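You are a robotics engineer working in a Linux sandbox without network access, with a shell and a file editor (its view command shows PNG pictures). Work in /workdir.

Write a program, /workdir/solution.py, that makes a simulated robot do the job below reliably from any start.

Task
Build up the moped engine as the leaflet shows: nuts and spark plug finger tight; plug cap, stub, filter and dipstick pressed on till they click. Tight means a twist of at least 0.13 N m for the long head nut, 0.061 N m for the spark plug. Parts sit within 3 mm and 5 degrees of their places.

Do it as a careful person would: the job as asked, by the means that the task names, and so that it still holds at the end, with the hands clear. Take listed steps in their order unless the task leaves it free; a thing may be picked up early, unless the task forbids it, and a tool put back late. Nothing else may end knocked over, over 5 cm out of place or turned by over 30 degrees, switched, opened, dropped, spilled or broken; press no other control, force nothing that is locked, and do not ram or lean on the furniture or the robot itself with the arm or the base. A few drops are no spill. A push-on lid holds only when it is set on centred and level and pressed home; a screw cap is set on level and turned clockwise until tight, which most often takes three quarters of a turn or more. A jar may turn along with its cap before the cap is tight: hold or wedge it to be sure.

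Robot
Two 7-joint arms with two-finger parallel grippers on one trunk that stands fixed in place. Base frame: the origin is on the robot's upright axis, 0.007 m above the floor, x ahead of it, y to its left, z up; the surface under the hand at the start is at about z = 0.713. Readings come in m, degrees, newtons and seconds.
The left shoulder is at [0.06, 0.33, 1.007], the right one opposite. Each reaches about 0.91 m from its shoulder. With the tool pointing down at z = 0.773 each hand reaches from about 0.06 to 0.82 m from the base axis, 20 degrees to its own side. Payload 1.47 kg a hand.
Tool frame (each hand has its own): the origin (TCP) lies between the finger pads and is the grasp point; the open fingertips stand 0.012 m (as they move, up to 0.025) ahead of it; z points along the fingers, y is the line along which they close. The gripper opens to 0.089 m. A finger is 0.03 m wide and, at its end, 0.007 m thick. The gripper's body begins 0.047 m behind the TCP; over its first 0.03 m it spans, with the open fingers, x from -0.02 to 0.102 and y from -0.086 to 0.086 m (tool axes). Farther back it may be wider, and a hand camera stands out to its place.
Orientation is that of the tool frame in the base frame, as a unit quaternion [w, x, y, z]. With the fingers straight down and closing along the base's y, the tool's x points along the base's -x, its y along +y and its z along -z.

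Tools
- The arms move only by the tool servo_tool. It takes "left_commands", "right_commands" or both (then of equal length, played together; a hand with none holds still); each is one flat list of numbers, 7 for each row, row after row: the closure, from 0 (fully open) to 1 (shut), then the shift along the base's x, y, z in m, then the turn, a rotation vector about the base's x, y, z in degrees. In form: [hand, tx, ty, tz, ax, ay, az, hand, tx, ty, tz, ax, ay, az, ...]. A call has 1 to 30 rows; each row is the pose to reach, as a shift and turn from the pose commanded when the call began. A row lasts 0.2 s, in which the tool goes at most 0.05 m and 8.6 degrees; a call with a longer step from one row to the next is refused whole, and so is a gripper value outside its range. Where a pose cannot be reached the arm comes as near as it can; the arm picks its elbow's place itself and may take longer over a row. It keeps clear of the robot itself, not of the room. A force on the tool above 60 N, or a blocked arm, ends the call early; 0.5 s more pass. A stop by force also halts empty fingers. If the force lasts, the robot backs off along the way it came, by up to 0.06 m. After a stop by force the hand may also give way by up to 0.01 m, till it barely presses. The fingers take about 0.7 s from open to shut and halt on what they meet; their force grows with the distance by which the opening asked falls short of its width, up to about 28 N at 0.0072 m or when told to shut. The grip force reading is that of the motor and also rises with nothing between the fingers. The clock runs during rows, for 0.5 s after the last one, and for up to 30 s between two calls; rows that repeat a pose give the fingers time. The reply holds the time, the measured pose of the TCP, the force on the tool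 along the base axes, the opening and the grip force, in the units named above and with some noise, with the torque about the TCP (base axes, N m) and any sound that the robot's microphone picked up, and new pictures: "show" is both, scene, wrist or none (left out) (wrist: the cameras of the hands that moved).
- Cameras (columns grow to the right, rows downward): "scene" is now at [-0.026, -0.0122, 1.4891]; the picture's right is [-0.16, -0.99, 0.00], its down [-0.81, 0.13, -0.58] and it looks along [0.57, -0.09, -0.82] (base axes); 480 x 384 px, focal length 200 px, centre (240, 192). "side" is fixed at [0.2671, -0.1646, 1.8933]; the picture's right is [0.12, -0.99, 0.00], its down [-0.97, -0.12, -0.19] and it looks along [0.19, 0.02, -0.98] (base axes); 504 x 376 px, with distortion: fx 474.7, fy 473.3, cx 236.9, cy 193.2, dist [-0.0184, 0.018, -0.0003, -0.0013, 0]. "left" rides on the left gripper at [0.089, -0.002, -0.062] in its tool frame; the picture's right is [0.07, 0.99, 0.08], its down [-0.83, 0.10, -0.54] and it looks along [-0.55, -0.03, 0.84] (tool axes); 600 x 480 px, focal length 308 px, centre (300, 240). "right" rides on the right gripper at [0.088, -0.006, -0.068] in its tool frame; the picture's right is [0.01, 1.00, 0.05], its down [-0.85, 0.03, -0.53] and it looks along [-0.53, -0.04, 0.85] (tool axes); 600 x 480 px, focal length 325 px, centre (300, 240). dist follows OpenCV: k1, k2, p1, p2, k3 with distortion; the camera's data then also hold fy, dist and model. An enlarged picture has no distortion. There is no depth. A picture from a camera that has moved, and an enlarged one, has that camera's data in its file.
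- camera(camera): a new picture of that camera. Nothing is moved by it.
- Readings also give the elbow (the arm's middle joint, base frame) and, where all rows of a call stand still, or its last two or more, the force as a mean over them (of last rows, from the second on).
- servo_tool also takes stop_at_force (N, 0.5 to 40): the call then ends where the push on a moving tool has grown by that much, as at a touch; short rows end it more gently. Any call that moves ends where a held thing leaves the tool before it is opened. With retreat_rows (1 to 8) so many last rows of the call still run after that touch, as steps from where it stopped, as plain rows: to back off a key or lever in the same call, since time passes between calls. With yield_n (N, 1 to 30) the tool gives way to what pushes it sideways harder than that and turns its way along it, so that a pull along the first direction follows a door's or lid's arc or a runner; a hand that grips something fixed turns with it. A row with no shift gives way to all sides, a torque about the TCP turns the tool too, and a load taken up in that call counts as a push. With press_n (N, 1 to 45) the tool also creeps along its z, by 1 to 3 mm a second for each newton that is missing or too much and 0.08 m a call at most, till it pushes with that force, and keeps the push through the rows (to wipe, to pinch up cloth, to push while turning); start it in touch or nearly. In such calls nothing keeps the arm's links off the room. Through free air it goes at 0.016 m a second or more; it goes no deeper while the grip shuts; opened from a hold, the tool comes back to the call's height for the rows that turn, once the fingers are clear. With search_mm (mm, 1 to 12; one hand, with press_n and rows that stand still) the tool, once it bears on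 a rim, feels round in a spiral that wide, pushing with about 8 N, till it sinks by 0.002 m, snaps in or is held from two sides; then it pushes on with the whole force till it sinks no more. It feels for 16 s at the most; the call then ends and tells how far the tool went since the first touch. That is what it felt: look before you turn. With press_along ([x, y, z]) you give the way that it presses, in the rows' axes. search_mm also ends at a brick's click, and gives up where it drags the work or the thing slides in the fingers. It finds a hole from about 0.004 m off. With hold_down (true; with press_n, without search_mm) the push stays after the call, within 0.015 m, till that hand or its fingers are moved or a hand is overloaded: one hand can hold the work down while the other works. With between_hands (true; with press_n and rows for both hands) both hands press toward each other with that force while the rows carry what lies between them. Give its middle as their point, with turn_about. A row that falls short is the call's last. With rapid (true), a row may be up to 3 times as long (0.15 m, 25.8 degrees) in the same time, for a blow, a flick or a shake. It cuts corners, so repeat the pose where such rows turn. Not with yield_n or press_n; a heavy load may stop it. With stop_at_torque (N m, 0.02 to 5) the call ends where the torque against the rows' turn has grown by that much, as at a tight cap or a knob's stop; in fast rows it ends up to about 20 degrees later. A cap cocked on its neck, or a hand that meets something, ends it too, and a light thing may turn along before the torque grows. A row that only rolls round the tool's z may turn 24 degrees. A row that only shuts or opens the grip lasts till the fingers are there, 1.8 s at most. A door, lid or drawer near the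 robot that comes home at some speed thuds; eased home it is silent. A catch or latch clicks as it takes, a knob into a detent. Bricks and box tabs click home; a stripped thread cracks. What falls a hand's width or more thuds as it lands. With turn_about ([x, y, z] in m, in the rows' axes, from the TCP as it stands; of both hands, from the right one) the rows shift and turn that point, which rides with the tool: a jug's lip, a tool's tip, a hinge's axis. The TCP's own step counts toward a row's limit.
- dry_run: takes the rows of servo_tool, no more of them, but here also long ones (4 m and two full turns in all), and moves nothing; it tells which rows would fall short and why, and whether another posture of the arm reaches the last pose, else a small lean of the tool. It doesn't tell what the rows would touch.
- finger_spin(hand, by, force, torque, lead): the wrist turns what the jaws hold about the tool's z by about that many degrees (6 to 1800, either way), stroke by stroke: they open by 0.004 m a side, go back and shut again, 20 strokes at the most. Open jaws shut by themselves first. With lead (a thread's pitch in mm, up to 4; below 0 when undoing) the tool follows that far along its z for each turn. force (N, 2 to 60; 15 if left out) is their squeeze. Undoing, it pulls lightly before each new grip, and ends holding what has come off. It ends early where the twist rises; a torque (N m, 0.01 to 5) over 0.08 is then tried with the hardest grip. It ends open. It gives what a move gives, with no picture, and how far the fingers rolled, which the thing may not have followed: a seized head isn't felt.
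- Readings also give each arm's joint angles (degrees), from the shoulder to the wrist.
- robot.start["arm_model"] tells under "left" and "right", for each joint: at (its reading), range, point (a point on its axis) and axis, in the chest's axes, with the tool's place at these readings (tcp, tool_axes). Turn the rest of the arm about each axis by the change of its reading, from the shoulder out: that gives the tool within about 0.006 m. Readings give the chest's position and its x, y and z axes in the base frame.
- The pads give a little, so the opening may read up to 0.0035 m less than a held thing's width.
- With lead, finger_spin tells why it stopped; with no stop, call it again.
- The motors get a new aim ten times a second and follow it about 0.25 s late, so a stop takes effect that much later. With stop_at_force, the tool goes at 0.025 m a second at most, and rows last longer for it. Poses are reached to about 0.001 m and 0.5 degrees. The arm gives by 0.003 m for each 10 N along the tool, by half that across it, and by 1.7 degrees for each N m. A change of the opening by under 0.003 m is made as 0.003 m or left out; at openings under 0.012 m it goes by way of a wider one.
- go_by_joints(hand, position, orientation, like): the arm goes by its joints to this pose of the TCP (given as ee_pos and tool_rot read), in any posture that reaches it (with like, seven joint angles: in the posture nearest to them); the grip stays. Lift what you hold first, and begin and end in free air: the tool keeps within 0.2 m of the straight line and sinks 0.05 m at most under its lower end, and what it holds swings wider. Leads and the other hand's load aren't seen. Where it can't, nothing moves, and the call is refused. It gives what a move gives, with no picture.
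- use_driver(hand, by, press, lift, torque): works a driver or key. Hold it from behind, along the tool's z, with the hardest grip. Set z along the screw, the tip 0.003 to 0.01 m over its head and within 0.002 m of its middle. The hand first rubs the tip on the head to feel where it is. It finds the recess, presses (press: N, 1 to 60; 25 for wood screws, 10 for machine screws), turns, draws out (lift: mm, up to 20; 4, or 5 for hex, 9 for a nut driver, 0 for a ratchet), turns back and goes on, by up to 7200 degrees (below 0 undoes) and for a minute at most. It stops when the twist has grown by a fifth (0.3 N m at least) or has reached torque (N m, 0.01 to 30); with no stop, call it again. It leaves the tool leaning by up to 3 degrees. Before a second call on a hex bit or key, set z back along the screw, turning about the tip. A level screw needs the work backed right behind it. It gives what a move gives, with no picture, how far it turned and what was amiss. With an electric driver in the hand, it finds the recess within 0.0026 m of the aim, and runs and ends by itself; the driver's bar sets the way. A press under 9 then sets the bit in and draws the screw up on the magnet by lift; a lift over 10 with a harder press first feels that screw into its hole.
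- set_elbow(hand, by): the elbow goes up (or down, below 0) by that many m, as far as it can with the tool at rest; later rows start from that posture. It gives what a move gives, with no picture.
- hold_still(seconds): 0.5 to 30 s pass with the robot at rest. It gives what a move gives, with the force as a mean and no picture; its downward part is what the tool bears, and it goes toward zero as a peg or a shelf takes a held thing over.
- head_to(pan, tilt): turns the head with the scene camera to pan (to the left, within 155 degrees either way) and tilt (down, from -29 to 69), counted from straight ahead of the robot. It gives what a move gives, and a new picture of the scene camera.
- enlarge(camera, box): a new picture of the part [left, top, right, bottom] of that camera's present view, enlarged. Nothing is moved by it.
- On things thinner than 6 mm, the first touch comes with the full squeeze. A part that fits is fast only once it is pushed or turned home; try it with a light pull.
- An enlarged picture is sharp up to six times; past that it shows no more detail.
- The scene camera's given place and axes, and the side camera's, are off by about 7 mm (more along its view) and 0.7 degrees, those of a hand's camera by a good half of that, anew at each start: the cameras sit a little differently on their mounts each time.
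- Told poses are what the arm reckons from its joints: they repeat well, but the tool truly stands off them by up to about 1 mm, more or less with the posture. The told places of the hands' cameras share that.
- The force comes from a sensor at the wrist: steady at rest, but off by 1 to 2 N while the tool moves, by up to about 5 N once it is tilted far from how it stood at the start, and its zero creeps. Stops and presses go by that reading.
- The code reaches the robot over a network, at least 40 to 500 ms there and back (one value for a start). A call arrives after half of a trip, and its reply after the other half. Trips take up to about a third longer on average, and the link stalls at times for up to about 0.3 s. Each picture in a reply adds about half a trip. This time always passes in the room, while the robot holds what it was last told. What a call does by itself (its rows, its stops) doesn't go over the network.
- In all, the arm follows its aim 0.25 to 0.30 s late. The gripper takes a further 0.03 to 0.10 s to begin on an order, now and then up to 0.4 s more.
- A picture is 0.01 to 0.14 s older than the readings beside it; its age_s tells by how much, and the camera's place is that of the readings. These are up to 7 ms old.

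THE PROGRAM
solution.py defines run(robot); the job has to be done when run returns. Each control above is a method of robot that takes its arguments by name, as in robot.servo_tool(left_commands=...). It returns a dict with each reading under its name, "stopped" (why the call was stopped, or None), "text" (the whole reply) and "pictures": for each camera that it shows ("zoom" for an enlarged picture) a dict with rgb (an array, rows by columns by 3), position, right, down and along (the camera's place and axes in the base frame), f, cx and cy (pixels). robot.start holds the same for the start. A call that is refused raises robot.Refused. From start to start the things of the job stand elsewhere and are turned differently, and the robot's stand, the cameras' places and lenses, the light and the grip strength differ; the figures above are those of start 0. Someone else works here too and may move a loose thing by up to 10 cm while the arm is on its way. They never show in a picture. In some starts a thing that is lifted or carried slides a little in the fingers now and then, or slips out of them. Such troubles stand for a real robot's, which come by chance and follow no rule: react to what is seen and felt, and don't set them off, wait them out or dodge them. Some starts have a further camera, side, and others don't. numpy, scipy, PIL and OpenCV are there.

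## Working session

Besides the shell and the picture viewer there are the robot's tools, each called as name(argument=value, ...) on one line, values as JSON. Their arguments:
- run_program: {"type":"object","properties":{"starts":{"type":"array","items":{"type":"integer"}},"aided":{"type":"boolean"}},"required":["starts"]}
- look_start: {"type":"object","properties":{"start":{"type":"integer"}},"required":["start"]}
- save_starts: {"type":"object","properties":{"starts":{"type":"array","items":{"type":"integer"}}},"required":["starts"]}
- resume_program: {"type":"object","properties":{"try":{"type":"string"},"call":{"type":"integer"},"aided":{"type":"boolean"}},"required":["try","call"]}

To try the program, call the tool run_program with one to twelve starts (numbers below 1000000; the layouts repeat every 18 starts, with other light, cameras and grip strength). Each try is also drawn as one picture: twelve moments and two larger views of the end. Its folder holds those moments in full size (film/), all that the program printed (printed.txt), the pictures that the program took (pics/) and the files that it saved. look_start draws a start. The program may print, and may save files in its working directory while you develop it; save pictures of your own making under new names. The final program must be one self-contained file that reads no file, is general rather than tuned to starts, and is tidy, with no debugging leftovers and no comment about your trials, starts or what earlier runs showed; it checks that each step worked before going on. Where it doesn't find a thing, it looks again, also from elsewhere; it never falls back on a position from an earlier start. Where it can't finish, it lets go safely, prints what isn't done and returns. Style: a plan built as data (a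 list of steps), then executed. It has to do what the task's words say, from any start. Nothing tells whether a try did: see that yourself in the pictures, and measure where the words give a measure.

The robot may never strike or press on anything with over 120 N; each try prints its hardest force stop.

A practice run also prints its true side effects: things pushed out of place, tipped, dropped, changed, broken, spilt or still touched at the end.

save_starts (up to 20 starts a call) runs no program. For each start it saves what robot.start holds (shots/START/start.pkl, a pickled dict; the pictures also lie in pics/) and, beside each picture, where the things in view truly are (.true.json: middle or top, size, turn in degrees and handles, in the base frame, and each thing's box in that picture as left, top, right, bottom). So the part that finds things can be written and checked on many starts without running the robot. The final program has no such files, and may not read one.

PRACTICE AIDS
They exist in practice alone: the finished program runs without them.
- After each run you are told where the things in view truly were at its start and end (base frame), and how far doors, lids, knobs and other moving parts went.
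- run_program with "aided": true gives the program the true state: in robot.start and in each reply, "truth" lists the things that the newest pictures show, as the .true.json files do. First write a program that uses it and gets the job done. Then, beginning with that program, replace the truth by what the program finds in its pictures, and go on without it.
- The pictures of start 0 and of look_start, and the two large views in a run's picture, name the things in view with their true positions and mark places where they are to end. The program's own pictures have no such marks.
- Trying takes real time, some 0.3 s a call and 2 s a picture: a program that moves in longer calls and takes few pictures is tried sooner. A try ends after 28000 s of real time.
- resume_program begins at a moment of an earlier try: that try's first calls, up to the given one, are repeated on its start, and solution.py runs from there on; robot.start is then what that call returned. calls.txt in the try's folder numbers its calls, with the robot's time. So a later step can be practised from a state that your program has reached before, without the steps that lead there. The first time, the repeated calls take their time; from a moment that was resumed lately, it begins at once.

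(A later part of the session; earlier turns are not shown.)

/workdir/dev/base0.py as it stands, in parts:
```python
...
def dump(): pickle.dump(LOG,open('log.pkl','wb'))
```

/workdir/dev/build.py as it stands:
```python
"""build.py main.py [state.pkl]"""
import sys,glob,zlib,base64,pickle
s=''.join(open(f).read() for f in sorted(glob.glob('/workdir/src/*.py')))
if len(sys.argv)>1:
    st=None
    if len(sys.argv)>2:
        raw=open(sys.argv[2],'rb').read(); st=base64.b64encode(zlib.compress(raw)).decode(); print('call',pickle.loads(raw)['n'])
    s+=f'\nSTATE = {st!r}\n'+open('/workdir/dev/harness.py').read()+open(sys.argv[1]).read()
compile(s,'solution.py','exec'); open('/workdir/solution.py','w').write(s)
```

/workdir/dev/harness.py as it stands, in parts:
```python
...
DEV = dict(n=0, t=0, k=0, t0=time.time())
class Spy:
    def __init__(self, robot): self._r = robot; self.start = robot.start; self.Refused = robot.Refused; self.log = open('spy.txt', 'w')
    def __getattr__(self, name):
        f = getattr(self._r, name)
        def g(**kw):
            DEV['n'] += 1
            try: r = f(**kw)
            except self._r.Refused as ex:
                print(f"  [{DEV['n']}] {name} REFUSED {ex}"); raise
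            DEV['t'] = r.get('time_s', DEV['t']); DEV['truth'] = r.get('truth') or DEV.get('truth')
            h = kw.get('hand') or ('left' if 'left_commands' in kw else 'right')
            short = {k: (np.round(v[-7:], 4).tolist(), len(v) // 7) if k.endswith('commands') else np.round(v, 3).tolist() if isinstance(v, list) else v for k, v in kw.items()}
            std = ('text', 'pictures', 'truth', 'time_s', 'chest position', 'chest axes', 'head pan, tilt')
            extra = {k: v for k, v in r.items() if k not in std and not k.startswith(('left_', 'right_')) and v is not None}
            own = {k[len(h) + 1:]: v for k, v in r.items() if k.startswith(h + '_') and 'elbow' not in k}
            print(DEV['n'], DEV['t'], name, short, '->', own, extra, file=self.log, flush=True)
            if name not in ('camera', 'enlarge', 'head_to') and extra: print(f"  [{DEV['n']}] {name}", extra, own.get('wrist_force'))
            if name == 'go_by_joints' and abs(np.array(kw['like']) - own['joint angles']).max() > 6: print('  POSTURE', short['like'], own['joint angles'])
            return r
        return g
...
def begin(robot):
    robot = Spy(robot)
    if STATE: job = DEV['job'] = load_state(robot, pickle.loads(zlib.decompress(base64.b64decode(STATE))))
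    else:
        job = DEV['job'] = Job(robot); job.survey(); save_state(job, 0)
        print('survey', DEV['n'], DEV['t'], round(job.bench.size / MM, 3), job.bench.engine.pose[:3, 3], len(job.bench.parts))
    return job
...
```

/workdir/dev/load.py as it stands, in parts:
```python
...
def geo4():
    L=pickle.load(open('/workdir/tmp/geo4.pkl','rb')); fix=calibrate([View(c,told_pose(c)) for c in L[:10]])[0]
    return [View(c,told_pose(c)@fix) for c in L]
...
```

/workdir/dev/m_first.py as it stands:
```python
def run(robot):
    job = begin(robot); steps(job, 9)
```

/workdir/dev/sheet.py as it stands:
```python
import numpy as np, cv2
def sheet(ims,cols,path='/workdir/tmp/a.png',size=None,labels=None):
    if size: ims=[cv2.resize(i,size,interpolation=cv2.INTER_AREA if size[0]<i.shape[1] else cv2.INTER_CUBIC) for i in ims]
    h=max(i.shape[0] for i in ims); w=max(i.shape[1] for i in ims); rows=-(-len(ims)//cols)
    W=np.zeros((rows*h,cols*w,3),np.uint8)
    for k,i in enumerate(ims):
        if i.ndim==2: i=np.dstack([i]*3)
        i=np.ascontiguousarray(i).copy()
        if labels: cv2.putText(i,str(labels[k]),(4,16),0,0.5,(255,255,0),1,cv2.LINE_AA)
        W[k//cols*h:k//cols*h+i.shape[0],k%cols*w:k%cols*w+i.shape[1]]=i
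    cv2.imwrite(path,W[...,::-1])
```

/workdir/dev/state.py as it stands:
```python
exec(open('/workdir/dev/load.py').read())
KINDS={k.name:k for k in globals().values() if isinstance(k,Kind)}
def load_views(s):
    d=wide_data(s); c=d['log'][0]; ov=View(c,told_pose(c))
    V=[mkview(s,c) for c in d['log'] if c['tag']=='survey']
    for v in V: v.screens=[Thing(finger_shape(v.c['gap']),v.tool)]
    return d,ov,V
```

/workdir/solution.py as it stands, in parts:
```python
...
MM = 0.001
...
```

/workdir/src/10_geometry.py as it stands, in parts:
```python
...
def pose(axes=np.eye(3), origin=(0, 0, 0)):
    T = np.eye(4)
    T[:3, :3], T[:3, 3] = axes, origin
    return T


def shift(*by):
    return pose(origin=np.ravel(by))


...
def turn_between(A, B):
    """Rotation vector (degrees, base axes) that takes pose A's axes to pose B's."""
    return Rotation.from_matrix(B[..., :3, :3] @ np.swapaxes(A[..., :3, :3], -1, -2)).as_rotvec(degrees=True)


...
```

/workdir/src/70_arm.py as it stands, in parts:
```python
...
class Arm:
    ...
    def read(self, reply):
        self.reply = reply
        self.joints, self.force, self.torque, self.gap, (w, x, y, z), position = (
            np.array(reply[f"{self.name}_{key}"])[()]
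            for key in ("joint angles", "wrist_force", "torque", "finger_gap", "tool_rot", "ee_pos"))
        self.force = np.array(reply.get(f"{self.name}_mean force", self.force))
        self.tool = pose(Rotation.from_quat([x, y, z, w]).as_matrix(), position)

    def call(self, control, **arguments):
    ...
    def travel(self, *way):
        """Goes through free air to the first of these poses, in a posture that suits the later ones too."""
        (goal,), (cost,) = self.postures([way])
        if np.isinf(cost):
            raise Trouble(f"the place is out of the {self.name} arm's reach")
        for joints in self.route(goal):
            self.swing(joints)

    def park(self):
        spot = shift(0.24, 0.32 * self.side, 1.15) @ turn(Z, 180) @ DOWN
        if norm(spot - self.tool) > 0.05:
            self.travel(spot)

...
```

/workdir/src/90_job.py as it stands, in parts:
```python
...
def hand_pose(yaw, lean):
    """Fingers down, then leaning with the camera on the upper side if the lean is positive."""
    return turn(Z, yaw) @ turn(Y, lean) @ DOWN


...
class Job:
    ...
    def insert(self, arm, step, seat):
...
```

```bash
cd /workdir && cat tmp/o1 tmp/o2 | sed 's/ park[12]//g; s/gas://g; s/bar://; s/hea://; s/was://g; s/nut://g'
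```

```text
18 r.3 r.1 r.1 l.2 r.3 r.3 r.3 r.3 r.4 r.6 r.3 r.4 plu:r.5 cap:r.2 dip:r.4 stu:r.2 fil:r.2 32
19 l.2 l.2 l.3 l.1 r.6 r.6 r.5 r.6 r.4 r.3 r.5 r.5 plu:r.4 cap:l.3 dip:r.2 stu:l.2 fil:r.2 35
20 l.2 l.1 l.3 l.1 r.4 r.3 r.6 l.2 l.2 r.2 r.3 r.2 plu:l.6 cap:r.2 dip:r.6 stu:r.2 fil:l.2 38
21 l.2 l.1 l.4 l.1 l.5 l.4 l.2 l.1 l.4 -- l.3 l.3 plu:r.5 cap:l.2 dip:l.5 stu:r.2 fil:l.2 36
22 l.1 l.1 l.2 l.1 l.3 l.3 l.3 l.3 r.4 r.8 l.3 r.2 plu:r.2 cap:r.2 dip:r.2 stu:r.3 fil:l.4 24
23 l.2 l.1 l.2 l.1 l.4 r.5 l.2 l.2 l.3 r.3 r.5 r.3 plu:r.5 cap:r.2 dip:r.3 stu:r.2 fil:l.2 34
24 l.2 l.1 l.3 l.1 l.3 l.1 l.1 l.2 l.4 r.3 -- r.4 plu:l.7 cap:r.3 dip:r.3 stu:l.2 fil:r.2 28
25 l.2 l.7 r.2 l.3 r.2 r.2 r.3 r.2 l.3 -- r1.0 r.2 plu:r.3 cap:l.9 dip:r.5 stu:r.2 fil:r.2 27
26 l.2 l.1 l.2 l.1 l.4 l.2 l.1 l.1 l.4 r.5 r.4 l.3 plu:r.3 cap:r.3 dip:r.2 stu:l.2 fil:r.2 37
27 r.4 r.4 r.4 l.4 l.3 l.7 l.6 l.4 r.4 r.6 l.2 r.2 plu:l.4 cap:r.3 dip:r.4 stu:r.2 fil:r.2 25
28 l.2 l.4 l.4 l.2 l.5 r.6 r.8 r.4 l1.3 r.8 l.2 r.4 plu:r1.0 cap:r.3 dip:r.2 stu:r.6 fil:r.2 24
29 l.2 l.1 l.2 l.1 r.4 r.4 r.4 r.3 r.2 r.3 l.6 l.3 plu:l.4 cap:l.2 dip:r.3 stu:r.2 fil:r.2 35
30 l.3 l.1 l.2 l.1 r.4 l.2 l.4 l.2 r.3 r.6 r.7 r.3 plu:l.5 cap:r.2 dip:r.2 stu:l.2 fil:r.2 29
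31 l.2 l.2 l.2 l.1 r.3 l.3 l.2 r.3 r.6 -- l.2 r.3 plu:r.4 cap:l.2 dip:r.2 stu:r.2 fil:r.1 28
32 l.2 l.2 l.2 l.1 r.4 r.4 r.5 l.3 l.2 r.3 r.8 r.3 plu:r1.0 cap:r.2 dip:r.2 stu:r1.5 fil:r.1 30
33 l.2 l.1 r.2 l.1 r.3 r.3 r.3 r.3 l.2 r.5 l.2 r.2 plu:r.2 cap:r.2 dip:r.2 stu:r.2 fil:r.2 32
34 r.2 r.1 r.2 l.1 l.2 l.2 l.2 l.3 r.3 r.3 l.2 l.4 plu:r.4 cap:r.3 dip:-- stu:r.2 fil:r.3 29
35 l.2 r.1 r.1 l.2 r.5 r.5 r.3 r.4 l.5 r.3 r.5 r.2 plu:l.1 cap:r.2 dip:r.3 stu:r.2 fil:r.1 35
```

```bash
cd /workdir && python dev/build.py dev/m_first.py
```

```text
(no output)
```

run_program(starts=[23,29], aided=true)

```text
start 23: the program ran to its end; ended at 196 s after 115 calls; force stops 0; side effects: none; picture: runs/011_start23/film.png
truly, at the start (base frame, m): base gasket middle [0.325, 0.4, 0.734], turned -88.0 degrees; finned cylinder barrel middle [0.525, 0.297, 0.749], turned 117.0 degrees; copper head gasket middle [0.353, 0.303, 0.734], turned -76.0 degrees; cylinder head middle [0.55, 0.458, 0.733], turned -18.0 degrees; thick washer middle [0.381, -0.114, 0.734], turned 120.0 degrees; thick washer middle [0.379, -0.157, 0.734], turned -90.0 degrees; thick washer middle [0.378, -0.201, 0.734], turned -82.0 degrees; thick washer middle [0.377, -0.244, 0.734], turned 70.0 degrees; long head nut middle [0.329, 0.162, 0.724], turned -172.0 degrees; long head nut middle [0.318, -0.007, 0.724], turned -134.0 degrees; long head nut middle [0.43, -0.276, 0.724], turned 137.0 degrees; long head nut middle [0.313, -0.203, 0.724], turned 50.0 degrees; spark plug middle [0.366, 0.061, 0.725], turned -144.0 degrees; spark plug cap middle [0.464, -0.314, 0.727], turned -8.0 degrees; intake stub middle [0.559, -0.33, 0.731], turned -89.0 degrees; air filter middle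 [0.6, 0.04, 0.739], turned 58.0 degrees
truly, at the end (base frame, m): base gasket middle [0.659, 0.194, 0.718], turned 81.0 degrees; finned cylinder barrel middle [0.491, 0.166, 0.843], turned 94.0 degrees; copper head gasket middle [0.49, 0.165, 0.875], turned -86.0 degrees; cylinder head middle [0.508, 0.49, 0.733], turned -13.0 degrees; thick washer middle [0.381, -0.114, 0.734], turned 120.0 degrees; thick washer middle [0.379, -0.157, 0.734], turned -90.0 degrees; thick washer middle [0.378, -0.201, 0.734], turned -82.0 degrees; long head nut middle [0.329, 0.162, 0.724], turned -172.0 degrees; long head nut middle [0.318, -0.007, 0.724], turned -134.0 degrees; long head nut middle [0.43, -0.276, 0.724], turned 137.0 degrees; long head nut middle [0.313, -0.203, 0.724], turned 50.0 degrees; spark plug middle [0.366, 0.061, 0.725], turned -144.0 degrees; spark plug cap middle [0.464, -0.314, 0.727], turned -8.0 degrees; intake stub middle [0.559, -0.33, 0.731], turned -89.0 degrees; air filter middle [0.6, 0.04, 0.739], turned 58.0 degrees; oil dipstick middle [0.349, -0.311, 0.727], turned 104.0 degrees
n about the tool's z of": [300.0, -50.0], 'stopped in row 16 (left hand)': "the force on the tool changed by as much as was asked; the commanded pose now lies on the row's line, as far along as the tool got"} [-0.7, -0.1, 0.0]
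  touched True lowest -0.5 at [ 0.1 -0.5  1.9] [-0.7 -0.1  0. ]
  [102] servo_tool {"left joints allow a turn about the tool's z of": [300.0, -50.0]} [-0.3, 0.0, -0.3]
  [103] servo_tool {"left joints allow a turn about the tool's z of": [290.0, -50.0]} [0.0, -0.2, -0.6]
  n0104_018_after 0.87 [-0.2 -0.3  1.4] [-0.2  0.3  0. ]
STEP 3 cylinder head call 104 t 182.9 real 191
  n0106_019_locate 0.89 [ 0.  -0.7  0.1] [ 0.   0.  -0.1]
  plan 0.03 left [ 0. -0. -1.] [-0.07  1.   -0.    0.   -0.   -1.  ]
  [107] servo_tool {"left joints allow a turn about the tool's z of": [320.0, -50.0]} [-0.3, -0.2, -0.4]
  n0109_020_hover 0.45 [0.  0.  0.2] [ 0.   0.  -0.2]
  [110] servo_tool {"left joints allow a turn about the tool's z of": [360.0, -70.0]} [-0.5, -0.3, -0.6]
  [111] servo_tool {'stopped': "stopped in row 4 (left hand): the force on the tool changed by as much as was asked; the commanded pose now lies on the row's line, as far along as the tool got", "left joints allow a turn about the tool's z of": [360.0, -70.0], 'stopped in row 4 (left hand)': "the force on the tool changed by as much as was asked; the commanded pose now lies on the row's line, as far along as the tool got"} [-0.4, 0.1, 1.4]
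  [112] servo_tool {'stopped': "stopped in row 5 (left hand): the force on the tool changed by as much as was asked; the commanded pose now lies on the row's line, as far along as the tool got", "left joints allow a turn about the tool's z of": [360.0, -70.0], 'stopped in row 5 (left hand)': "the force on the tool changed by as much as was asked; the commanded pose now lies on the row's line, as far along as the tool got"} [-0.3, -0.5, 0.6]
  [113] servo_tool {"left joints allow a turn about the tool's z of": [360.0, -70.0]} [-0.3, -0.2, -0.4]
  [114] servo_tool {"left joints allow a turn about the tool's z of": [360.0, -70.0]} [0.0, -0.6, 5.4]
  [115] servo_tool {'stopped': 'stopped in row 3 (left hand): the held thing left the tool; the commanded pose is now the measured one', "left joints allow a turn about the tool's z of": [360.0, -70.0], 'stopped in row 3 (left hand)': 'the held thing left the tool; the commanded pose is now the measured one'} [-0.2, -0.3, -0.7]
TROUBLE the cylinder head slipped out ['steps', 'do', 'pick', 'move', 'check']

start 29: the program ran to its end; ended at 243 s after 137 calls; force stops 1, the hardest at 72 N; side effects: eng washer0 is still touched; picture: runs/011_start29/film.png
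truly, at the start (base frame, m): base gasket middle [0.315, 0.262, 0.736], turned -76.0 degrees; finned cylinder barrel middle [0.44, 0.23, 0.75], turned 5.0 degrees; copper head gasket middle [0.34, 0.163, 0.736], turned -76.0 degrees; cylinder head middle [0.63, 0.399, 0.734], turned 56.0 degrees; thick washer middle [0.35, -0.221, 0.736], turned -93.0 degrees; thick washer middle [0.347, -0.265, 0.736], turned -93.0 degrees; thick washer middle [0.345, -0.309, 0.736], turned -93.0 degrees; thick washer middle [0.343, -0.352, 0.736], turned -93.0 degrees; long head nut middle [0.548, -0.328, 0.725], turned 106.0 degrees; long head nut middle [0.467, -0.341, 0.725], turned -52.0 degrees; long head nut middle [0.393, 0.039, 0.725], turned 100.0 degrees; long head nut middle [0.403, -0.03, 0.725], turned -63.0 degrees; spark plug middle [0.421, -0.211, 0.727], turned -120.0 degrees; spark plug cap middle [0.406, -0.105, 0.728], turned -125.0 degrees; intake stub middle [0.575, -0.415, 0.732], turned 88.0 degrees; air filter middle [0.649, -0.037, 0.741], turned -31.0 degrees
truly, at the end (base frame, m): base gasket middle [0.503, 0.066, 0.851], turned -84.0 degrees; finned cylinder barrel middle [0.502, 0.067, 0.883], turned 96.0 degrees; copper head gasket middle [0.529, 0.381, 0.762], turned -87.0 degrees; cylinder head middle [0.652, 0.49, 0.76], turned -47.0 degrees; thick washer middle [0.475, 0.025, 0.946], turned -141.0 degrees; thick washer middle [0.345, -0.309, 0.736], turned -93.0 degrees; thick washer middle [0.343, -0.352, 0.736], turned -93.0 degrees; long head nut middle [0.548, -0.328, 0.725], turned 106.0 degrees; long head nut middle [0.467, -0.341, 0.725], turned -52.0 degrees; long head nut middle [0.393, 0.039, 0.725], turned 100.0 degrees;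 long head nut middle [0.403, -0.03, 0.725], turned -63.0 degrees; spark plug middle [0.421, -0.211, 0.727], turned -120.0 degrees; spark plug cap middle [0.406, -0.105, 0.728], turned -125.0 degrees; intake stub middle [0.575, -0.415, 0.732], turned 88.0 degrees; air filter middle [0.649, -0.037, 0.741], turned -31.0 degrees; oil dipstick middle [0.609, -0.16, 0.729], turned 171.0 degrees
. 0.] [0. 0. 0.]
  [119] servo_tool {"left joints allow a turn about the tool's z of": [300.0, -50.0]} [-0.2, -0.2, -0.9]
  [120] servo_tool {'stopped': "stopped in row 6 (left hand): the force on the tool changed by as much as was asked; the commanded pose now lies on the row's line, as far along as the tool got", "left joints allow a turn about the tool's z of": [310.0, -50.0], 'stopped in row 6 (left hand)': "the force on the tool changed by as much as was asked; the commanded pose now lies on the row's line, as far along as the tool got"} [-0.2, 0.2, -0.2]
  touched True lowest -2.5 at [-0.1 -0.2 40.2] [-0.2  0.2 -0.2]
  [122] servo_tool {"left joints allow a turn about the tool's z of": [310.0, -50.0]} [0.2, 0.1, -0.4]
  [123] servo_tool {"left joints allow a turn about the tool's z of": [300.0, -50.0]} [-0.5, 0.0, -0.4]
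  n0124_024_after 0.06 [0.4 0.1 2.1] [-0.5 -0.  -0.1]
STEP 4 washer call 124 t 220.6 real 241
  n0127_025_locate 0.75 [0.4 0.2 0.4] [ 0.   0.  -0.3]
  plan 0.33 right [ 0. -0. -1.] [ 0.42  0.91 -0.   -0.   -0.   -1.  ]
  [128] servo_tool {"right joints allow a turn about the tool's z of": [310.0, -130.0]} [0.0, 0.0, 0.2]
  n0130_026_hover 0.74 [-0.1  0.   0.2] [0.  0.  0.8]
  [131] servo_tool {"right joints allow a turn about the tool's z of": [320.0, -80.0]} [-0.1, 0.2, -0.1]
  [132] servo_tool {"right joints allow a turn about the tool's z of": [270.0, -70.0]} [0.4, -0.2, 0.2]
  [133] servo_tool {"right joints allow a turn about the tool's z of": [270.0, -70.0]} [0.1, 0.0, -0.1]
  [134] servo_tool {"right joints allow a turn about the tool's z of": [270.0, -70.0]} [0.1, 0.1, 0.1]
  [135] servo_tool {"right joints allow a turn about the tool's z of": [320.0, -80.0]} [0.0, -0.2, -0.5]
  [137] go_by_joints {'stopped': 'stopped (right hand): the force on the tool passed its limit at 72 N (the readings are from after the stop); the commanded pose is now the measured one', 'heard': 'thud', 'stops so far': '1, the hardest at 72 N', 'stopped (right hand)': 'the force on the tool passed its limit at 72 N (the readings are from after the stop); the commanded pose is now the measured one'} [1.3, 0.4, 0.5]
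  POSTURE [44.847, 23.394, 0.0, 83.749, 0.089, 72.784, -20.273] [39.2, 17.2, 1.0, 93.8, -1.0, 71.7, -30.2]
TROUBLE the right arm stopped: stopped (right hand): the force on the tool passed its limit at 72 N (the readings are from after the stop); the commanded pose is now the measured one ['steps', 'do', 'insert', 'travel', 'swing', 'check']
```

```bash
cd /workdir && for s in 23 29; do grep -v "servo_tool {\"" runs/011_start$s/printed.txt | sed 's/; the commanded.*}//' | cut -c1-150 | head -42; done; grep -h "heard" runs/011_start*/spy.txt | grep -o "^[0-9]* \|'heard': '[^']*'" | tr '\n' ' '
cat > dev/show.py <<'E'
"""show.py cols width files..."""
import sys,cv2; sys.path.insert(0,'/workdir/dev')
from sheet import sheet
c,w=int(sys.argv[1]),int(sys.argv[2]); F=sys.argv[3:]
sheet([cv2.imread(f)[...,::-1] for f in F],c,size=(w,w*4//5),labels=[f.split('start')[-1][:-4] for f in F])
E
python dev/show.py 4 380 $(ls runs/011_start23/n*.jpg | head -6) $(ls runs/011_start29/n*.jpg | head -6)
```

```text
  POSTURE [14.046, -5.041, 0.0, 108.884, 0.005, 76.163, 94.044] [5.8, -5.3, 7.8, 109.1, 0.9, 76.1, 93.4]
  POSTURE [14.016, -5.051, 0.0, 108.883, 0.004, 76.17, 94.021] [6.5, -5.0, 7.2, 108.8, 0.5, 76.2, 93.4]
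survey 40 67.3 0.942 [0.4895 0.1667 0.7166] 21
STEP 0 base gasket call 40 t 67.3 real 95
  n0042_001_locate 0.96 [-0.4 -0.2  0.3] [0.  0.  0.1]
  plan 0.23 left [ 0. -0. -1.] [-0.07  1.   -0.    0.   -0.   -1.  ]
  n0045_002_hover 0.96 [-0.1 -0.  -0.7] [0. 0. 0.]
  [49] servo_tool {'stopped': 'stopped in row 1 (left hand): the held thing left the tool [-0.3, -0.3, -0.3]
  n0054_003_grip 0.10 [1.2 0.1 0. ] [ 0.7  0.8 -0.9]
  n0054_004_engine 0.64 [-0.1 -0.4  0.1] [0. 0. 0.]
  [56] servo_tool {'stopped': "stopped in row 6 (left hand): the force on the tool changed by as much as was asked [-0.3, -0.1, -0.1]
  touched True lowest 46.4 at [  0.1  -0.9 103.8] [-0.3 -0.1 -0.1]
  n0060_006_after 0.44 [1.  0.5 3.3] [ 0.3  0.6 -0.3]
STEP 1 cylinder barrel call 60 t 121.5 real 132
  n0063_007_locate 0.95 [ 0.1 -1.   1.2] [ 0.   0.  -0.2]
  plan 0.05 left [ 0. -0. -1.] [-0.07  1.   -0.    0.   -0.   -1.  ]
  n0066_008_hover 0.92 [-0.2  0.1 -1. ] [0. 0. 0.]
  POSTURE [20.619, -3.787, 0.0, 112.347, 0.308, 71.221, 114.334] [13.7, -3.9, 6.7, 112.6, 0.6, 71.0, 114.2]
  n0075_009_grip 0.84 [ 0.  -0.4 -0.4] [ 0.1  0.1 -0. ]
  n0075_010_engine 0.20 [-0.1 -0.3  0.2] [0.  0.  0.1]
  [78] servo_tool {'stopped': "stopped in row 30 (left hand): the force on the tool changed by as much as was asked [0.1, -0.2, -6.1]
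  touched True lowest -2.7 at [0.4 0.  1.3] [ 0.1 -0.2 -6.1]
  n0082_012_after 0.85 [0.6 0.5 2.5] [ 0.  -0.1  0.2]
STEP 2 copper head gasket call 82 t 153.9 real 160
  n0085_013_locate 0.96 [1.3 0.1 0.2] [0.  0.  0.2]
  plan 0.2 left [-0.04  0.17 -0.98] [-0.07  0.98  0.17 -0.01  0.17 -0.98]
  n0088_014_hover 0.96 [-0.2 -0.  -0.5] [0.  0.  0.1]
  n0097_015_grip 0.89 [ 0.1 -0.6  0.3] [0.5 0.2 0.1]
  n0097_016_engine 0.24 [-0.1 -0.3  0.5] [ 0.  0. -0.]
  [100] servo_tool {'stopped': "stopped in row 16 (left hand): the force on the tool changed by as much as was asked [-0.7, -0.1, 0.0]
  touched True lowest -0.5 at [ 0.1 -0.5  1.9] [-0.7 -0.1  0. ]
  n0104_018_after 0.87 [-0.2 -0.3  1.4] [-0.2  0.3  0. ]
STEP 3 cylinder head call 104 t 182.9 real 191
  n0106_019_locate 0.89 [ 0.  -0.7  0.1] [ 0.   0.  -0.1]
  plan 0.03 left [ 0. -0. -1.] [-0.07  1.   -0.    0.   -0.   -1.  ]
  n0109_020_hover 0.45 [0.  0.  0.2] [ 0.   0.  -0.2]
  [111] servo_tool {'stopped': "stopped in row 4 (left hand): the force on the tool changed by as much as was asked [-0.4, 0.1, 1.4]
  [112] servo_tool {'stopped': "stopped in row 5 (left hand): the force on the tool changed by as much as was asked [-0.3, -0.5, 0.6]
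  [115] servo_tool {'stopped': 'stopped in row 3 (left hand): the held thing left the tool [-0.2, -0.3, -0.7]
TROUBLE the cylinder head slipped out ['steps', 'do', 'pick', 'move', 'check']
  POSTURE [14.022, -5.045, 0.0, 108.878, -0.005, 76.17, 94.033] [5.7, -5.0, 7.8, 108.8, 0.9, 76.4, 93.2]
  POSTURE [14.036, -5.008, 0.0, 108.829, 0.001, 76.171, 94.02] [4.9, -5.0, 8.5, 108.9, 1.0, 76.1, 93.4]
survey 40 69.1 0.954 [0.5017 0.0666 0.7183] 21
STEP 0 base gasket call 40 t 69.1 real 101
  n0042_001_locate 0.96 [ 0.3 -0.2  0.4] [ 0.   0.  -0.1]
  plan 0.17 left [-0.04  0.17 -0.98] [-0.09  0.98  0.17 -0.02  0.17 -0.98]
  n0045_002_hover 0.96 [-0.1 -0.1  0.1] [0. 0. 0.]
  n0054_003_grip 0.87 [0.1 0.1 0. ] [-0.8  0.  -0.2]
  n0054_004_engine 0.29 [ 0.4 -0.   0.1] [0. 0. 0.]
  [57] servo_tool {'stopped': "stopped in row 28 (left hand): the force on the tool changed by as much as was asked [0.7, -0.7, -1.0]
  touched True lowest 30.7 at [ 1.  -0.7 40.4] [ 0.7 -0.7 -1. ]
  n0061_006_after 0.18 [-0.6  0.5  2.4] [ 0.4 -0.2  0.8]
STEP 1 cylinder barrel call 61 t 134.0 real 151
  n0064_007_locate 0.97 [ 0.  -0.3  0.7] [  0.   0. 180.]
  plan 0.13 left [-0. -0. -1.] [-0.09  1.   -0.    0.   -0.   -1.  ]
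  n0067_008_hover 0.95 [ 0.1 -0.1 -0.2] [0. 0. 0.]
  n0076_009_grip 0.88 [ 0.2 -0.1  0.4] [-0.1  0.1  0.2]
  n0076_010_engine 0.01 [ 0.2  0.1 -0. ] [ 0.  0. -0.]
  [79] servo_tool {'stopped': "stopped in row 20 (left hand): the force on the tool changed by as much as was asked [0.5, 0.2, -3.6]
  touched True lowest -2.6 at [ 0.8  0.6 39.9] [ 0.5  0.2 -3.6]
  n0083_012_after 0.09 [0.1 0.8 3.1] [-1.  -0.2  0.4]
STEP 2 copper head gasket call 83 t 168.8 real 182
  n0086_013_locate 0.97 [ 0.1 -0.2 -0.1] [ 0.   0.  -0.1]
  plan 0.13 left [-0.04  0.17 -0.98] [-0.09  0.98  0.17 -0.02  0.17 -0.98]
  n0089_014_hover 0.97 [-0.   0.1 -0.3] [ 0.  0. -0.]
  n0098_015_grip 0.93 [ 0.2 -0.1 -0.1] [ 0.7  0.2 -0.3]
  n0098_016_engine 0.01 [0.2 0.1 0. ] [ 0.  0. -0.]
  [100] servo_tool {'stopped': "stopped in row 6 (left hand): the force on the tool changed by as much as was asked [-0.2, 0.2, 0.2]
  touched True lowest 0.1 at [ 0.1 -0.2 39.8] [-0.2  0.2  0.2]
  n0104_018_after 0.01 [ 0.1 -1.2 -1.5] [-0.   0.3 -0.3]
STEP 3 cylinder head call 104 t 193.9 real 209
  n0106_019_locate 0.85 [ 0.2 -0.   0.1] [0.  0.  0.3]
  plan 0.06 left [-0. -0. -1.] [-0.09  1.   -0.    0.   -0.   -1.  ]
  n0109_020_hover 0.83 [0.  0.1 0. ] [ 0.   0.  -0.2]
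  n0118_021_grip 0.60 [ 0.6  0.  -0.6] [-0.1 -0.7 -0.1]
  n0118_022_engine 0.00 [0. 0. 0.] [0. 0. 0.]
  [120] servo_tool {'stopped': "stopped in row 6 (left hand): the force on the tool changed by as much as was asked [-0.2, 0.2, -0.2]
  touched True lowest -2.5 at [-0.1 -0.2 40.2] [-0.2  0.2 -0.2]
  n0124_024_after 0.06 [0.4 0.1 2.1] [-0.5 -0.  -0.1]
STEP 4 washer call 124 t 220.6 real 241
  n0127_025_locate 0.75 [0.4 0.2 0.4] [ 0.   0.  -0.3]
  plan 0.33 right [ 0. -0. -1.] [ 0.42  0.91 -0.   -0.   -0.   -1.  ]
58  'heard': 'thud' 137  'heard': 'thud' 
```

View /workdir/tmp/a.png

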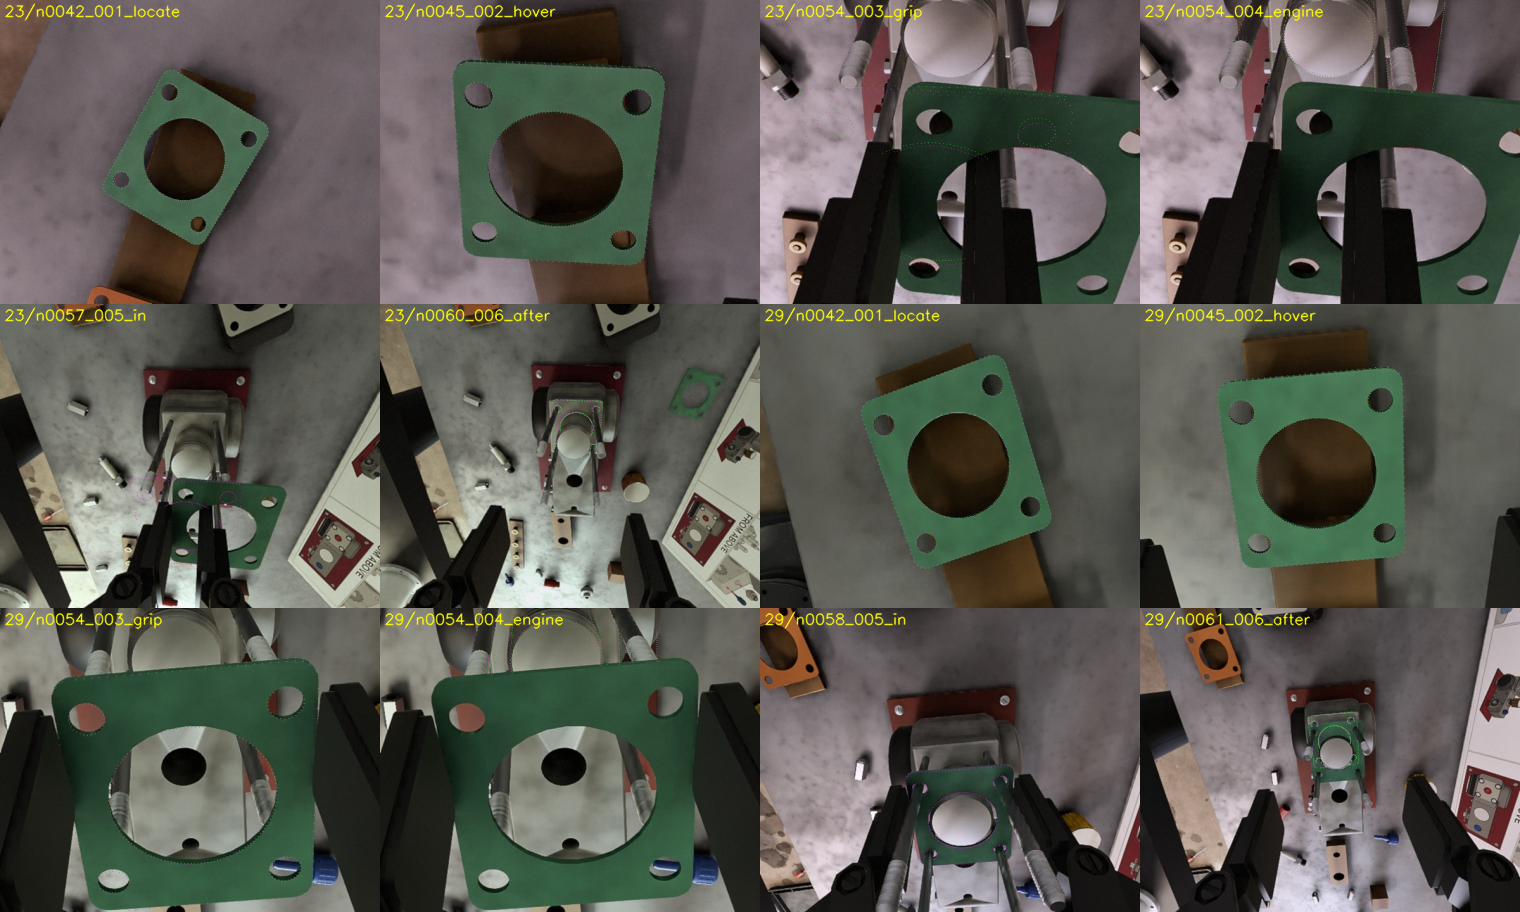

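```bash
cd /workdir && cat > dev/spy.sh <<'E'
#!/bin/bash
# spy.sh run from to
awk -v a=$2 -v b=$3 '$1>=a && $1<=b' /workdir/runs/$1/spy.txt | sed -E "s/'tool_rot': \[[^]]*\], //; s/, 'joint angles': \[[^]]*\]//; s/\"(left|right) joints allow[^]]*\],? ?//; s/; the commanded.*//; s/'position.*'like'//; s/['{}]//g; s/_commands//; s/wrist_force/F/; s/finger_//; s/grasp_force/gf/; s/servo_tool //; s/the force on the tool changed by as much as was asked/force/; s/, / /g" | cut -c1-${4:-260}
E
chmod +x dev/spy.sh; dev/spy.sh 011_start23 46 50; dev/spy.sh 011_start23 110 115; dev/spy.sh 011_start23 98 100;  dev/spy.sh 011_start29 48 50; dev/spy.sh 011_start29 55 57; dev/spy.sh 011_start29 133 135; ls runs/011_start23/pics | head -60 | tr '\n' ' '
python - <<'E'
exec(open('/workdir/dev/state.py').read())
L=pickle.load(open('/workdir/tmp/geo4.pkl','rb'))
ims=[c['rgb'] for c in L[10:]][:3]
ims+=[cv2.imread(f)[...,::-1] for f in glob.glob('runs/011_start23/n0109*.jpg')]
ims+=[cv2.resize(pickle.load(open(f,'rb'))['views'][0]['rgb'][y:y+160,200:400],(600,480),interpolation=2) for f,y in zip(sorted(glob.glob('runs/011_start29/n00[56][81]*.pkl')),(250,150))]
sheet(ims,3,size=(500,400))
E
```

```text
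46 105.9 left: ([0.2828 0.0002 -0.0001 -0.0309 0.1136 0.0416 -0.1076] 2) -> ee_pos: [0.3239 0.4001 0.7832] F: [0.0 -0.1 -0.2] torque: [0.01 0.0 0.01] gap: 0.064 gf: 0.1 
47 107.8 left: ([0.2828 -0.0001 0.0002 -0.0274 0.162 0.0032 -0.1637] 6) stop_at_force: 5 -> ee_pos: [0.3242 0.3999 0.7561] F: [0.0 0.0 -0.3] torque: [0.02 0.0 0.01] gap: 0.064 gf: 0.0 
48 109.0 left: ([0.2828 -0.0004 0.0004 -0.0022 -0.324 -0.0064 0.3224] 3) stop_at_force: 3 -> ee_pos: [0.324 0.4004 0.7545] F: [-0.2 -0.3 0.0] torque: [0.04 -0.02 0.01] gap: 0.064 gf: 0.0 
49 110.3 left: ([1.0 0.0 0.0 0.0 0.0 0.0 0.0] 1) -> ee_pos: [0.3235 0.4006 0.754] F: [-0.3 -0.3 -0.3] mean force: [-0.42 -0.08 1.84] torque: [0.06 -0.04 0.02] gap: 0.0159 gf: 27.8 stopped: stopped in row 1 (left hand): the held thing left the tool
50 111.5 left: ([1.0 0.0 0.0 0.03 0.0 0.0 0.0] 3) -> ee_pos: [0.3229 0.4004 0.784] F: [-0.4 -0.3 -0.6] torque: [0.06 -0.06 0.0] gap: 0.0159 gf: 28.2 
110 190.5 left: ([0.2615 0.0001 -0.0001 -0.0295 -0.0342 -0.1697 -0.0182] 2) -> ee_pos: [0.5493 0.4589 0.7733] F: [-0.5 -0.3 -0.6] torque: [0.05 -0.07 0.02] gap: 0.0668 gf: 0.1 
111 191.8 left: ([0.2615 0.0003 0.0003 -0.0282 0.0182 0.1132 0.1325] 6) stop_at_force: 5 -> ee_pos: [0.5505 0.4588 0.7675] F: [-0.4 0.1 1.4] torque: [0.09 -0.02 0.03] gap: 0.0648 gf: 0.9 stopped: "stopped in row 4 (left hand): force
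112 193.4 left: ([0.2615 -0.0009 0.0004 -0.0244 -0.095 0.1314 -0.0938] 25) stop_at_force: 3 -> ee_pos: [0.5504 0.4592 0.7674] F: [-0.3 -0.5 0.6] torque: [0.07 -0.01 0.03] gap: 0.0648 gf: 0.5 stopped: "stopped in row 5 (left hand): force
113 194.2 left: ([0.2615 0.0 0.0 0.001 0.0 0.0 0.0] 1) -> ee_pos: [0.5502 0.4594 0.7682] F: [-0.3 -0.2 -0.4] torque: [0.03 -0.03 0.02] gap: 0.0648 gf: 0.1 
114 195.4 left: ([1.0 0.0 0.0 0.0 0.0 0.0 0.0] 1) -> ee_pos: [0.5517 0.4598 0.7718] F: [0.0 -0.6 5.4] mean force: [-0.18 -0.46 4.23] torque: [0.07 0.04 0.03] gap: 0.0 gf: 22.1 
115 196.5 left: ([1.0 0.0 0.0 0.03 0.0 0.0 0.0] 3) -> ee_pos: [0.5497 0.4587 0.7928] F: [-0.2 -0.3 -0.7] torque: [0.04 -0.03 0.02] gap: 0.0 gf: 22.7 stopped: stopped in row 3 (left hand): the held thing left the tool
98 174.1 left: ([1.0 -0.0001 0.0004 -0.0114 -0.2782 -0.433 -0.0425] 1) -> ee_pos: [0.4882 0.1765 0.9399] F: [-0.4 -0.2 -0.3] torque: [0.03 -0.04 0.02] gap: 0.0548 gf: 28.1 
99 176.2 left: ([1.0 0.0007 0.0006 -0.0072 0.3101 -0.2886 -0.0084] 7) stop_at_force: 4 -> ee_pos: [0.4894 0.1775 0.9326] F: [-0.2 0.0 -0.5] torque: [0.01 -0.03 0.01] gap: 0.0548 gf: 27.6 
100 180.3 left: ([1.0 -0.0005 -0.0004 -0.0364 -0.1984 0.1854 -0.0501] 16) stop_at_force: 4 -> ee_pos: [0.489 0.1769 0.8982] F: [-0.7 -0.1 0.0] torque: [0.01 -0.13 0.03] gap: 0.0548 gf: 28.3 stopped: "stopped in row 16 (left hand): force
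48 111.1 left: ([0.2747 0.0005 0.0001 -0.0022 0.0541 -0.2334 0.1013] 3) stop_at_force: 3 -> ee_pos: [0.3128 0.2719 0.7586] F: [0.2 -0.1 -0.4] torque: [0.02 0.04 0.0] gap: 0.0647 gf: 0.1 
49 112.9 left: ([1.0 0.0 0.0 0.0 0.0 0.0 0.0] 1) -> ee_pos: [0.313 0.2719 0.7589] F: [0.2 -0.3 -0.4] mean force: [0.16 -0.11 -0.32] torque: [0.04 0.03 0.0] gap: 0.0552 gf: 27.7 
50 114.2 left: ([1.0 0.0 0.0 0.03 0.0 0.0 0.0] 3) -> ee_pos: [0.3127 0.2721 0.7886] F: [-0.3 -0.2 0.0] torque: [0.02 -0.04 -0.01] gap: 0.0552 gf: 27.9 
55 122.2 left: ([1.0 0.0004 0.0002 -0.0118 -0.4014 0.8351 -0.0147] 1) -> ee_pos: [0.5008 0.0758 0.9442] F: [-0.5 -0.3 0.1] torque: [0.04 -0.05 -0.01] gap: 0.0552 gf: 27.6 
56 124.5 left: ([1.0 0.0005 0.0008 -0.0074 0.1982 0.1044 -0.0459] 7) stop_at_force: 4 -> ee_pos: [0.5016 0.0767 0.9369] F: [0.2 0.2 -0.1] torque: [-0.03 0.03 0.01] gap: 0.0552 gf: 28.3 
57 130.9 left: ([1.0 -0.0003 -0.0001 -0.0704 0.2135 -0.2182 -0.0738] 30) stop_at_force: 4 -> ee_pos: [0.502 0.0759 0.8762] F: [0.7 -0.7 -1.0] torque: [-0.01 -0.17 -0.04] gap: 0.0552 gf: 27.7 stopped: "stopped in row 28 (left hand): force
133 237.1 right: ([0.734 -0.0004 0.0002 -0.0022 0.0688 0.3559 -0.1734] 3) stop_at_force: 3 -> ee_pos: [0.3498 -0.2206 0.7586] F: [0.1 0.0 -0.1] torque: [0.01 0.01 0.01] gap: 0.0241 gf: 0.1 
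134 238.2 right: ([1.0 0.0 0.0 0.0 0.0 0.0 0.0] 1) -> ee_pos: [0.3498 -0.2206 0.7587] F: [0.1 0.1 0.1] mean force: [0.13 -0.02 -0.04] torque: [-0.01 0.01 0.01] gap: 0.0143 gf: 28.0 
135 239.5 right: ([1.0 0.0 0.0 0.03 0.0 0.0 0.0] 3) -> ee_pos: [0.3494 -0.2207 0.7881] F: [0.0 -0.2 -0.5] torque: [0.04 0.0 0.0] gap: 0.0143 gf: 28.1 
000_left.json 000_left.png 000_right.json 000_right.png 000_scene.json 000_scene.png 000_side.json 000_side.png 001_scene.json 001_scene.png 005_scene.json 005_scene.png 008_right.json 008_right.png 011_right.json 011_right.png 013_right.json 013_right.png 015_right.json 015_right.png 018_right.json 018_right.png 020_right.json 020_right.png 023_right.json 023_right.png 025_right.json 025_right.png 030_left.json 030_left.png 033_left.json 033_left.png 035_left.json 035_left.png 037_left.json 037_left.png 040_left.json 040_left.png 043_left.json 043_left.png 046_left.json 046_left.png 048_left.json 048_left.png 052_zoom.json 052_zoom.png 055_zoom.json 055_zoom.png 066_zoom.json 066_zoom.png 069_left.json 069_left.png 073_left.json 073_left.png 076_zoom.json 076_zoom.png 080_zoom.json 080_zoom.png 090_zoom.json 090_zoom.png 
```

View /workdir/tmp/a.png

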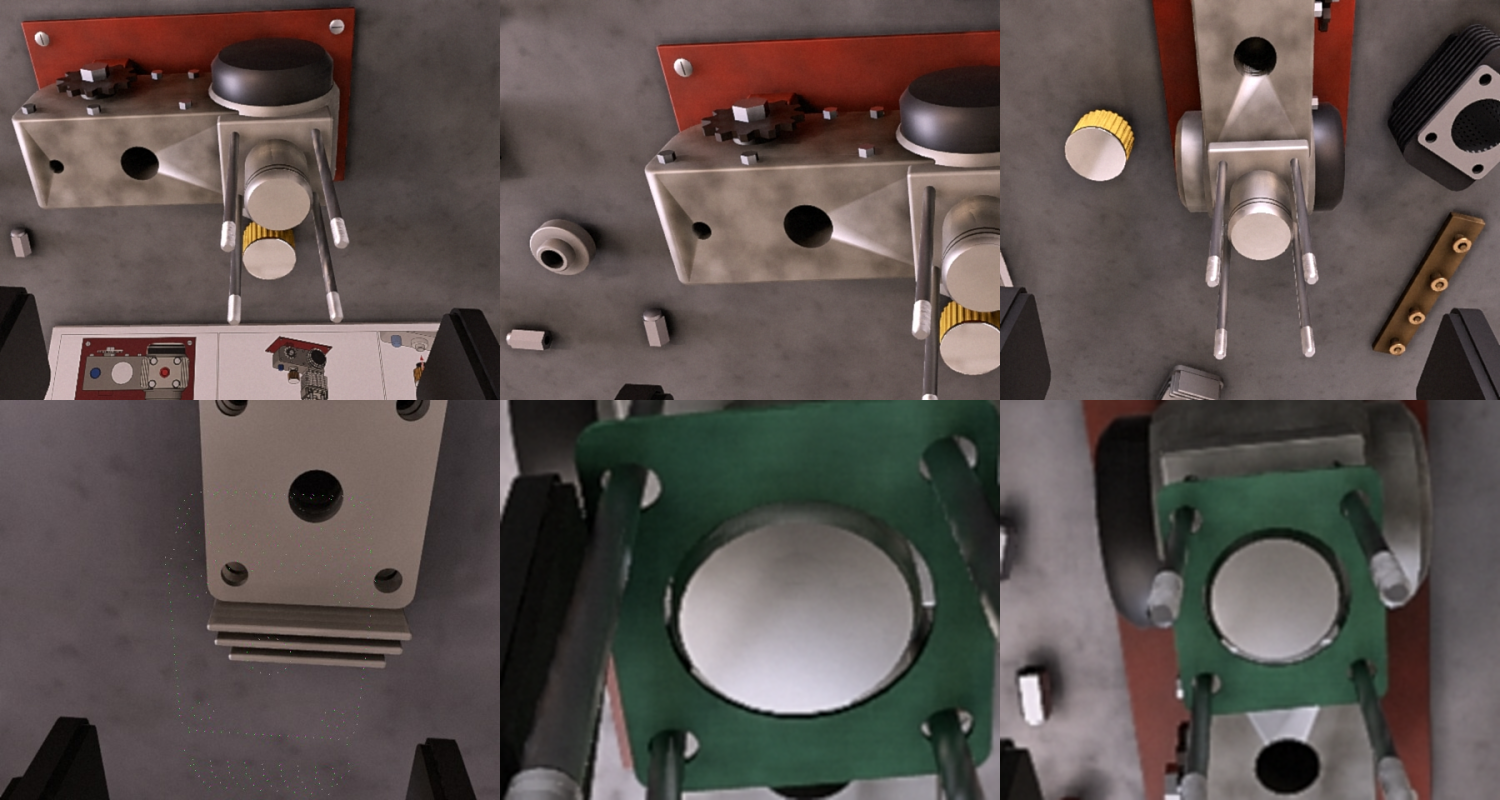

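```bash
cd /workdir && python - <<'E'
p='/workdir/dev/harness.py'; s=open(p).read()
s=s.replace("class Spy:","""import builtins
LOG = open('log.txt', 'w')
def print(*a, file=None, flush=True):
    builtins.print(*a, file=file or LOG, flush=True)
class Spy:""",1)
s=s.replace("and not k.startswith(('left_', 'right_')) and v is not None}","and not k.startswith(('left_', 'right_', 'stopped ')) and 'joints allow' not in k and v is not None}")
s=s.replace("""print(f"  [{DEV['n']}] {name}", extra, own.get('wrist_force'))""","""print(f"  [{DEV['n']}]", ' | '.join(f"{'' if k == 'stopped' else k + ': '}{str(v).split('; the commanded')[0]}" for k, v in extra.items()).replace('the force on the tool changed by as much as was asked', 'F').replace('stopped in ', ''), own.get('wrist_force'))""")
s=s.replace(".max() > 6: print('  POSTURE'",".max() > 12: print('  POSTURE'")
open(p,'w').write(s)
E
head -3 runs/011_start29/calls.txt; sed -n 38,42p runs/011_start29/calls.txt | cut -c1-150
cat > dev/m_servo.py <<'E'
def run(robot):
    job = begin(robot); R=[]
    for arm, T in ((job.arms[1], shift(0.5,0.2,1.0)@hand_pose(100,0)), (job.arms[0], shift(0.5,-0.05,1.02)@hand_pose(200,80))):
        arm.other.park(); arm.travel(T); C=T.copy()
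        def go(d, r=(0,0,0), n=1, **kw):
            nonlocal C
            rows=[[0,*(np.array(d)*MM*k/n),*(np.array(r)*k/n)] for k in range(1,n+1)]
            arm.call('servo_tool', **{arm.name+'_commands':np.ravel(rows).tolist()}, **kw)
            C=pose(Rotation.from_rotvec(r,degrees=True).as_matrix()@C[:3,:3],C[:3,3]+np.array(d)*MM)
            print(d,r,n,((arm.tool-C)[:3,3]/MM).round(1),turn_between(C,arm.tool).round(2))
            R.append((arm.name,C.copy(),arm.tool.copy(),arm.joints.copy()))
        go((0,0,0)); go((0,0,0),n=10)
        for d in [(0,0,-10),(0,0,-10),(0,0,10),(0,0,-10)]+[(0,.4,0)]*5+[(0,-.4,0)]*5+[(.4,0,0)]*4+[(-.4,0,0)]*4+[(0,10,0),(0,-10,0),(10,0,0),(-10,0,0)]: go(d)
        go((0,0,-10),n=10); go((0,0,-10),n=10)
    pickle.dump(R,open('servo.pkl','wb'))
E
python dev/build.py dev/m_servo.py runs/011_start29/state_0.pkl
```

```text
1 1.2 s head_to
2 5.2 s go_by_joints
3 9.3 s go_by_joints
38 65.4 s go_by_joints
39 65.6 s camera
40 69.1 s go_by_joints
41 102.7 s go_by_joints
42 103.0 s enlarge
call 40
```

resume_program(try="011_start29", call=40)

```text
start 29: the program ran to its end; ended at 146 s after 64 calls; force stops 0; side effects: none; picture: runs/012_start29/film.png
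truly, at the start (base frame, m): base gasket middle [0.315, 0.262, 0.736], turned -76.0 degrees; finned cylinder barrel middle [0.44, 0.23, 0.75], turned 5.0 degrees; copper head gasket middle [0.34, 0.163, 0.736], turned -76.0 degrees; cylinder head middle [0.63, 0.399, 0.734], turned 56.0 degrees; thick washer middle [0.35, -0.221, 0.736], turned -93.0 degrees; thick washer middle [0.347, -0.265, 0.736], turned -93.0 degrees; thick washer middle [0.345, -0.309, 0.736], turned -93.0 degrees; thick washer middle [0.343, -0.352, 0.736], turned -93.0 degrees; long head nut middle [0.548, -0.328, 0.725], turned 106.0 degrees; long head nut middle [0.467, -0.341, 0.725], turned -52.0 degrees; long head nut middle [0.393, 0.039, 0.725], turned 100.0 degrees; long head nut middle [0.403, -0.03, 0.725], turned -63.0 degrees; spark plug middle [0.421, -0.211, 0.727], turned -120.0 degrees; spark plug cap middle [0.406, -0.105, 0.728], turned -125.0 degrees; intake stub middle [0.575, -0.415, 0.732], turned 88.0 degrees; air filter middle [0.649, -0.037, 0.741], turned -31.0 degrees
truly, at the end (base frame, m): base gasket middle [0.315, 0.262, 0.736], turned -76.0 degrees; finned cylinder barrel middle [0.44, 0.23, 0.75], turned 5.0 degrees; copper head gasket middle [0.34, 0.163, 0.736], turned -76.0 degrees; cylinder head middle [0.63, 0.399, 0.734], turned 56.0 degrees; long head nut middle [0.548, -0.328, 0.725], turned 106.0 degrees; long head nut middle [0.467, -0.341, 0.725], turned -52.0 degrees; long head nut middle [0.393, 0.039, 0.725], turned 100.0 degrees; long head nut middle [0.403, -0.03, 0.725], turned -63.0 degrees; spark plug middle [0.421, -0.211, 0.727], turned -120.0 degrees; spark plug cap middle [0.406, -0.105, 0.728], turned -125.0 degrees; intake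 stub middle [0.575, -0.415, 0.732], turned 88.0 degrees; air filter middle [0.649, -0.037, 0.741], turned -31.0 degrees; oil dipstick middle [0.609, -0.16, 0.729], turned 171.0 degrees; drilled wooden block middle [0.515, -0.229, 0.727], turned -84.0 degrees; leaflet middle [0.821, 0.075, 0.862], turned -86.0 degrees; washer peg board middle [0.346, -0.287, 0.729], turned -93.0 degrees
```

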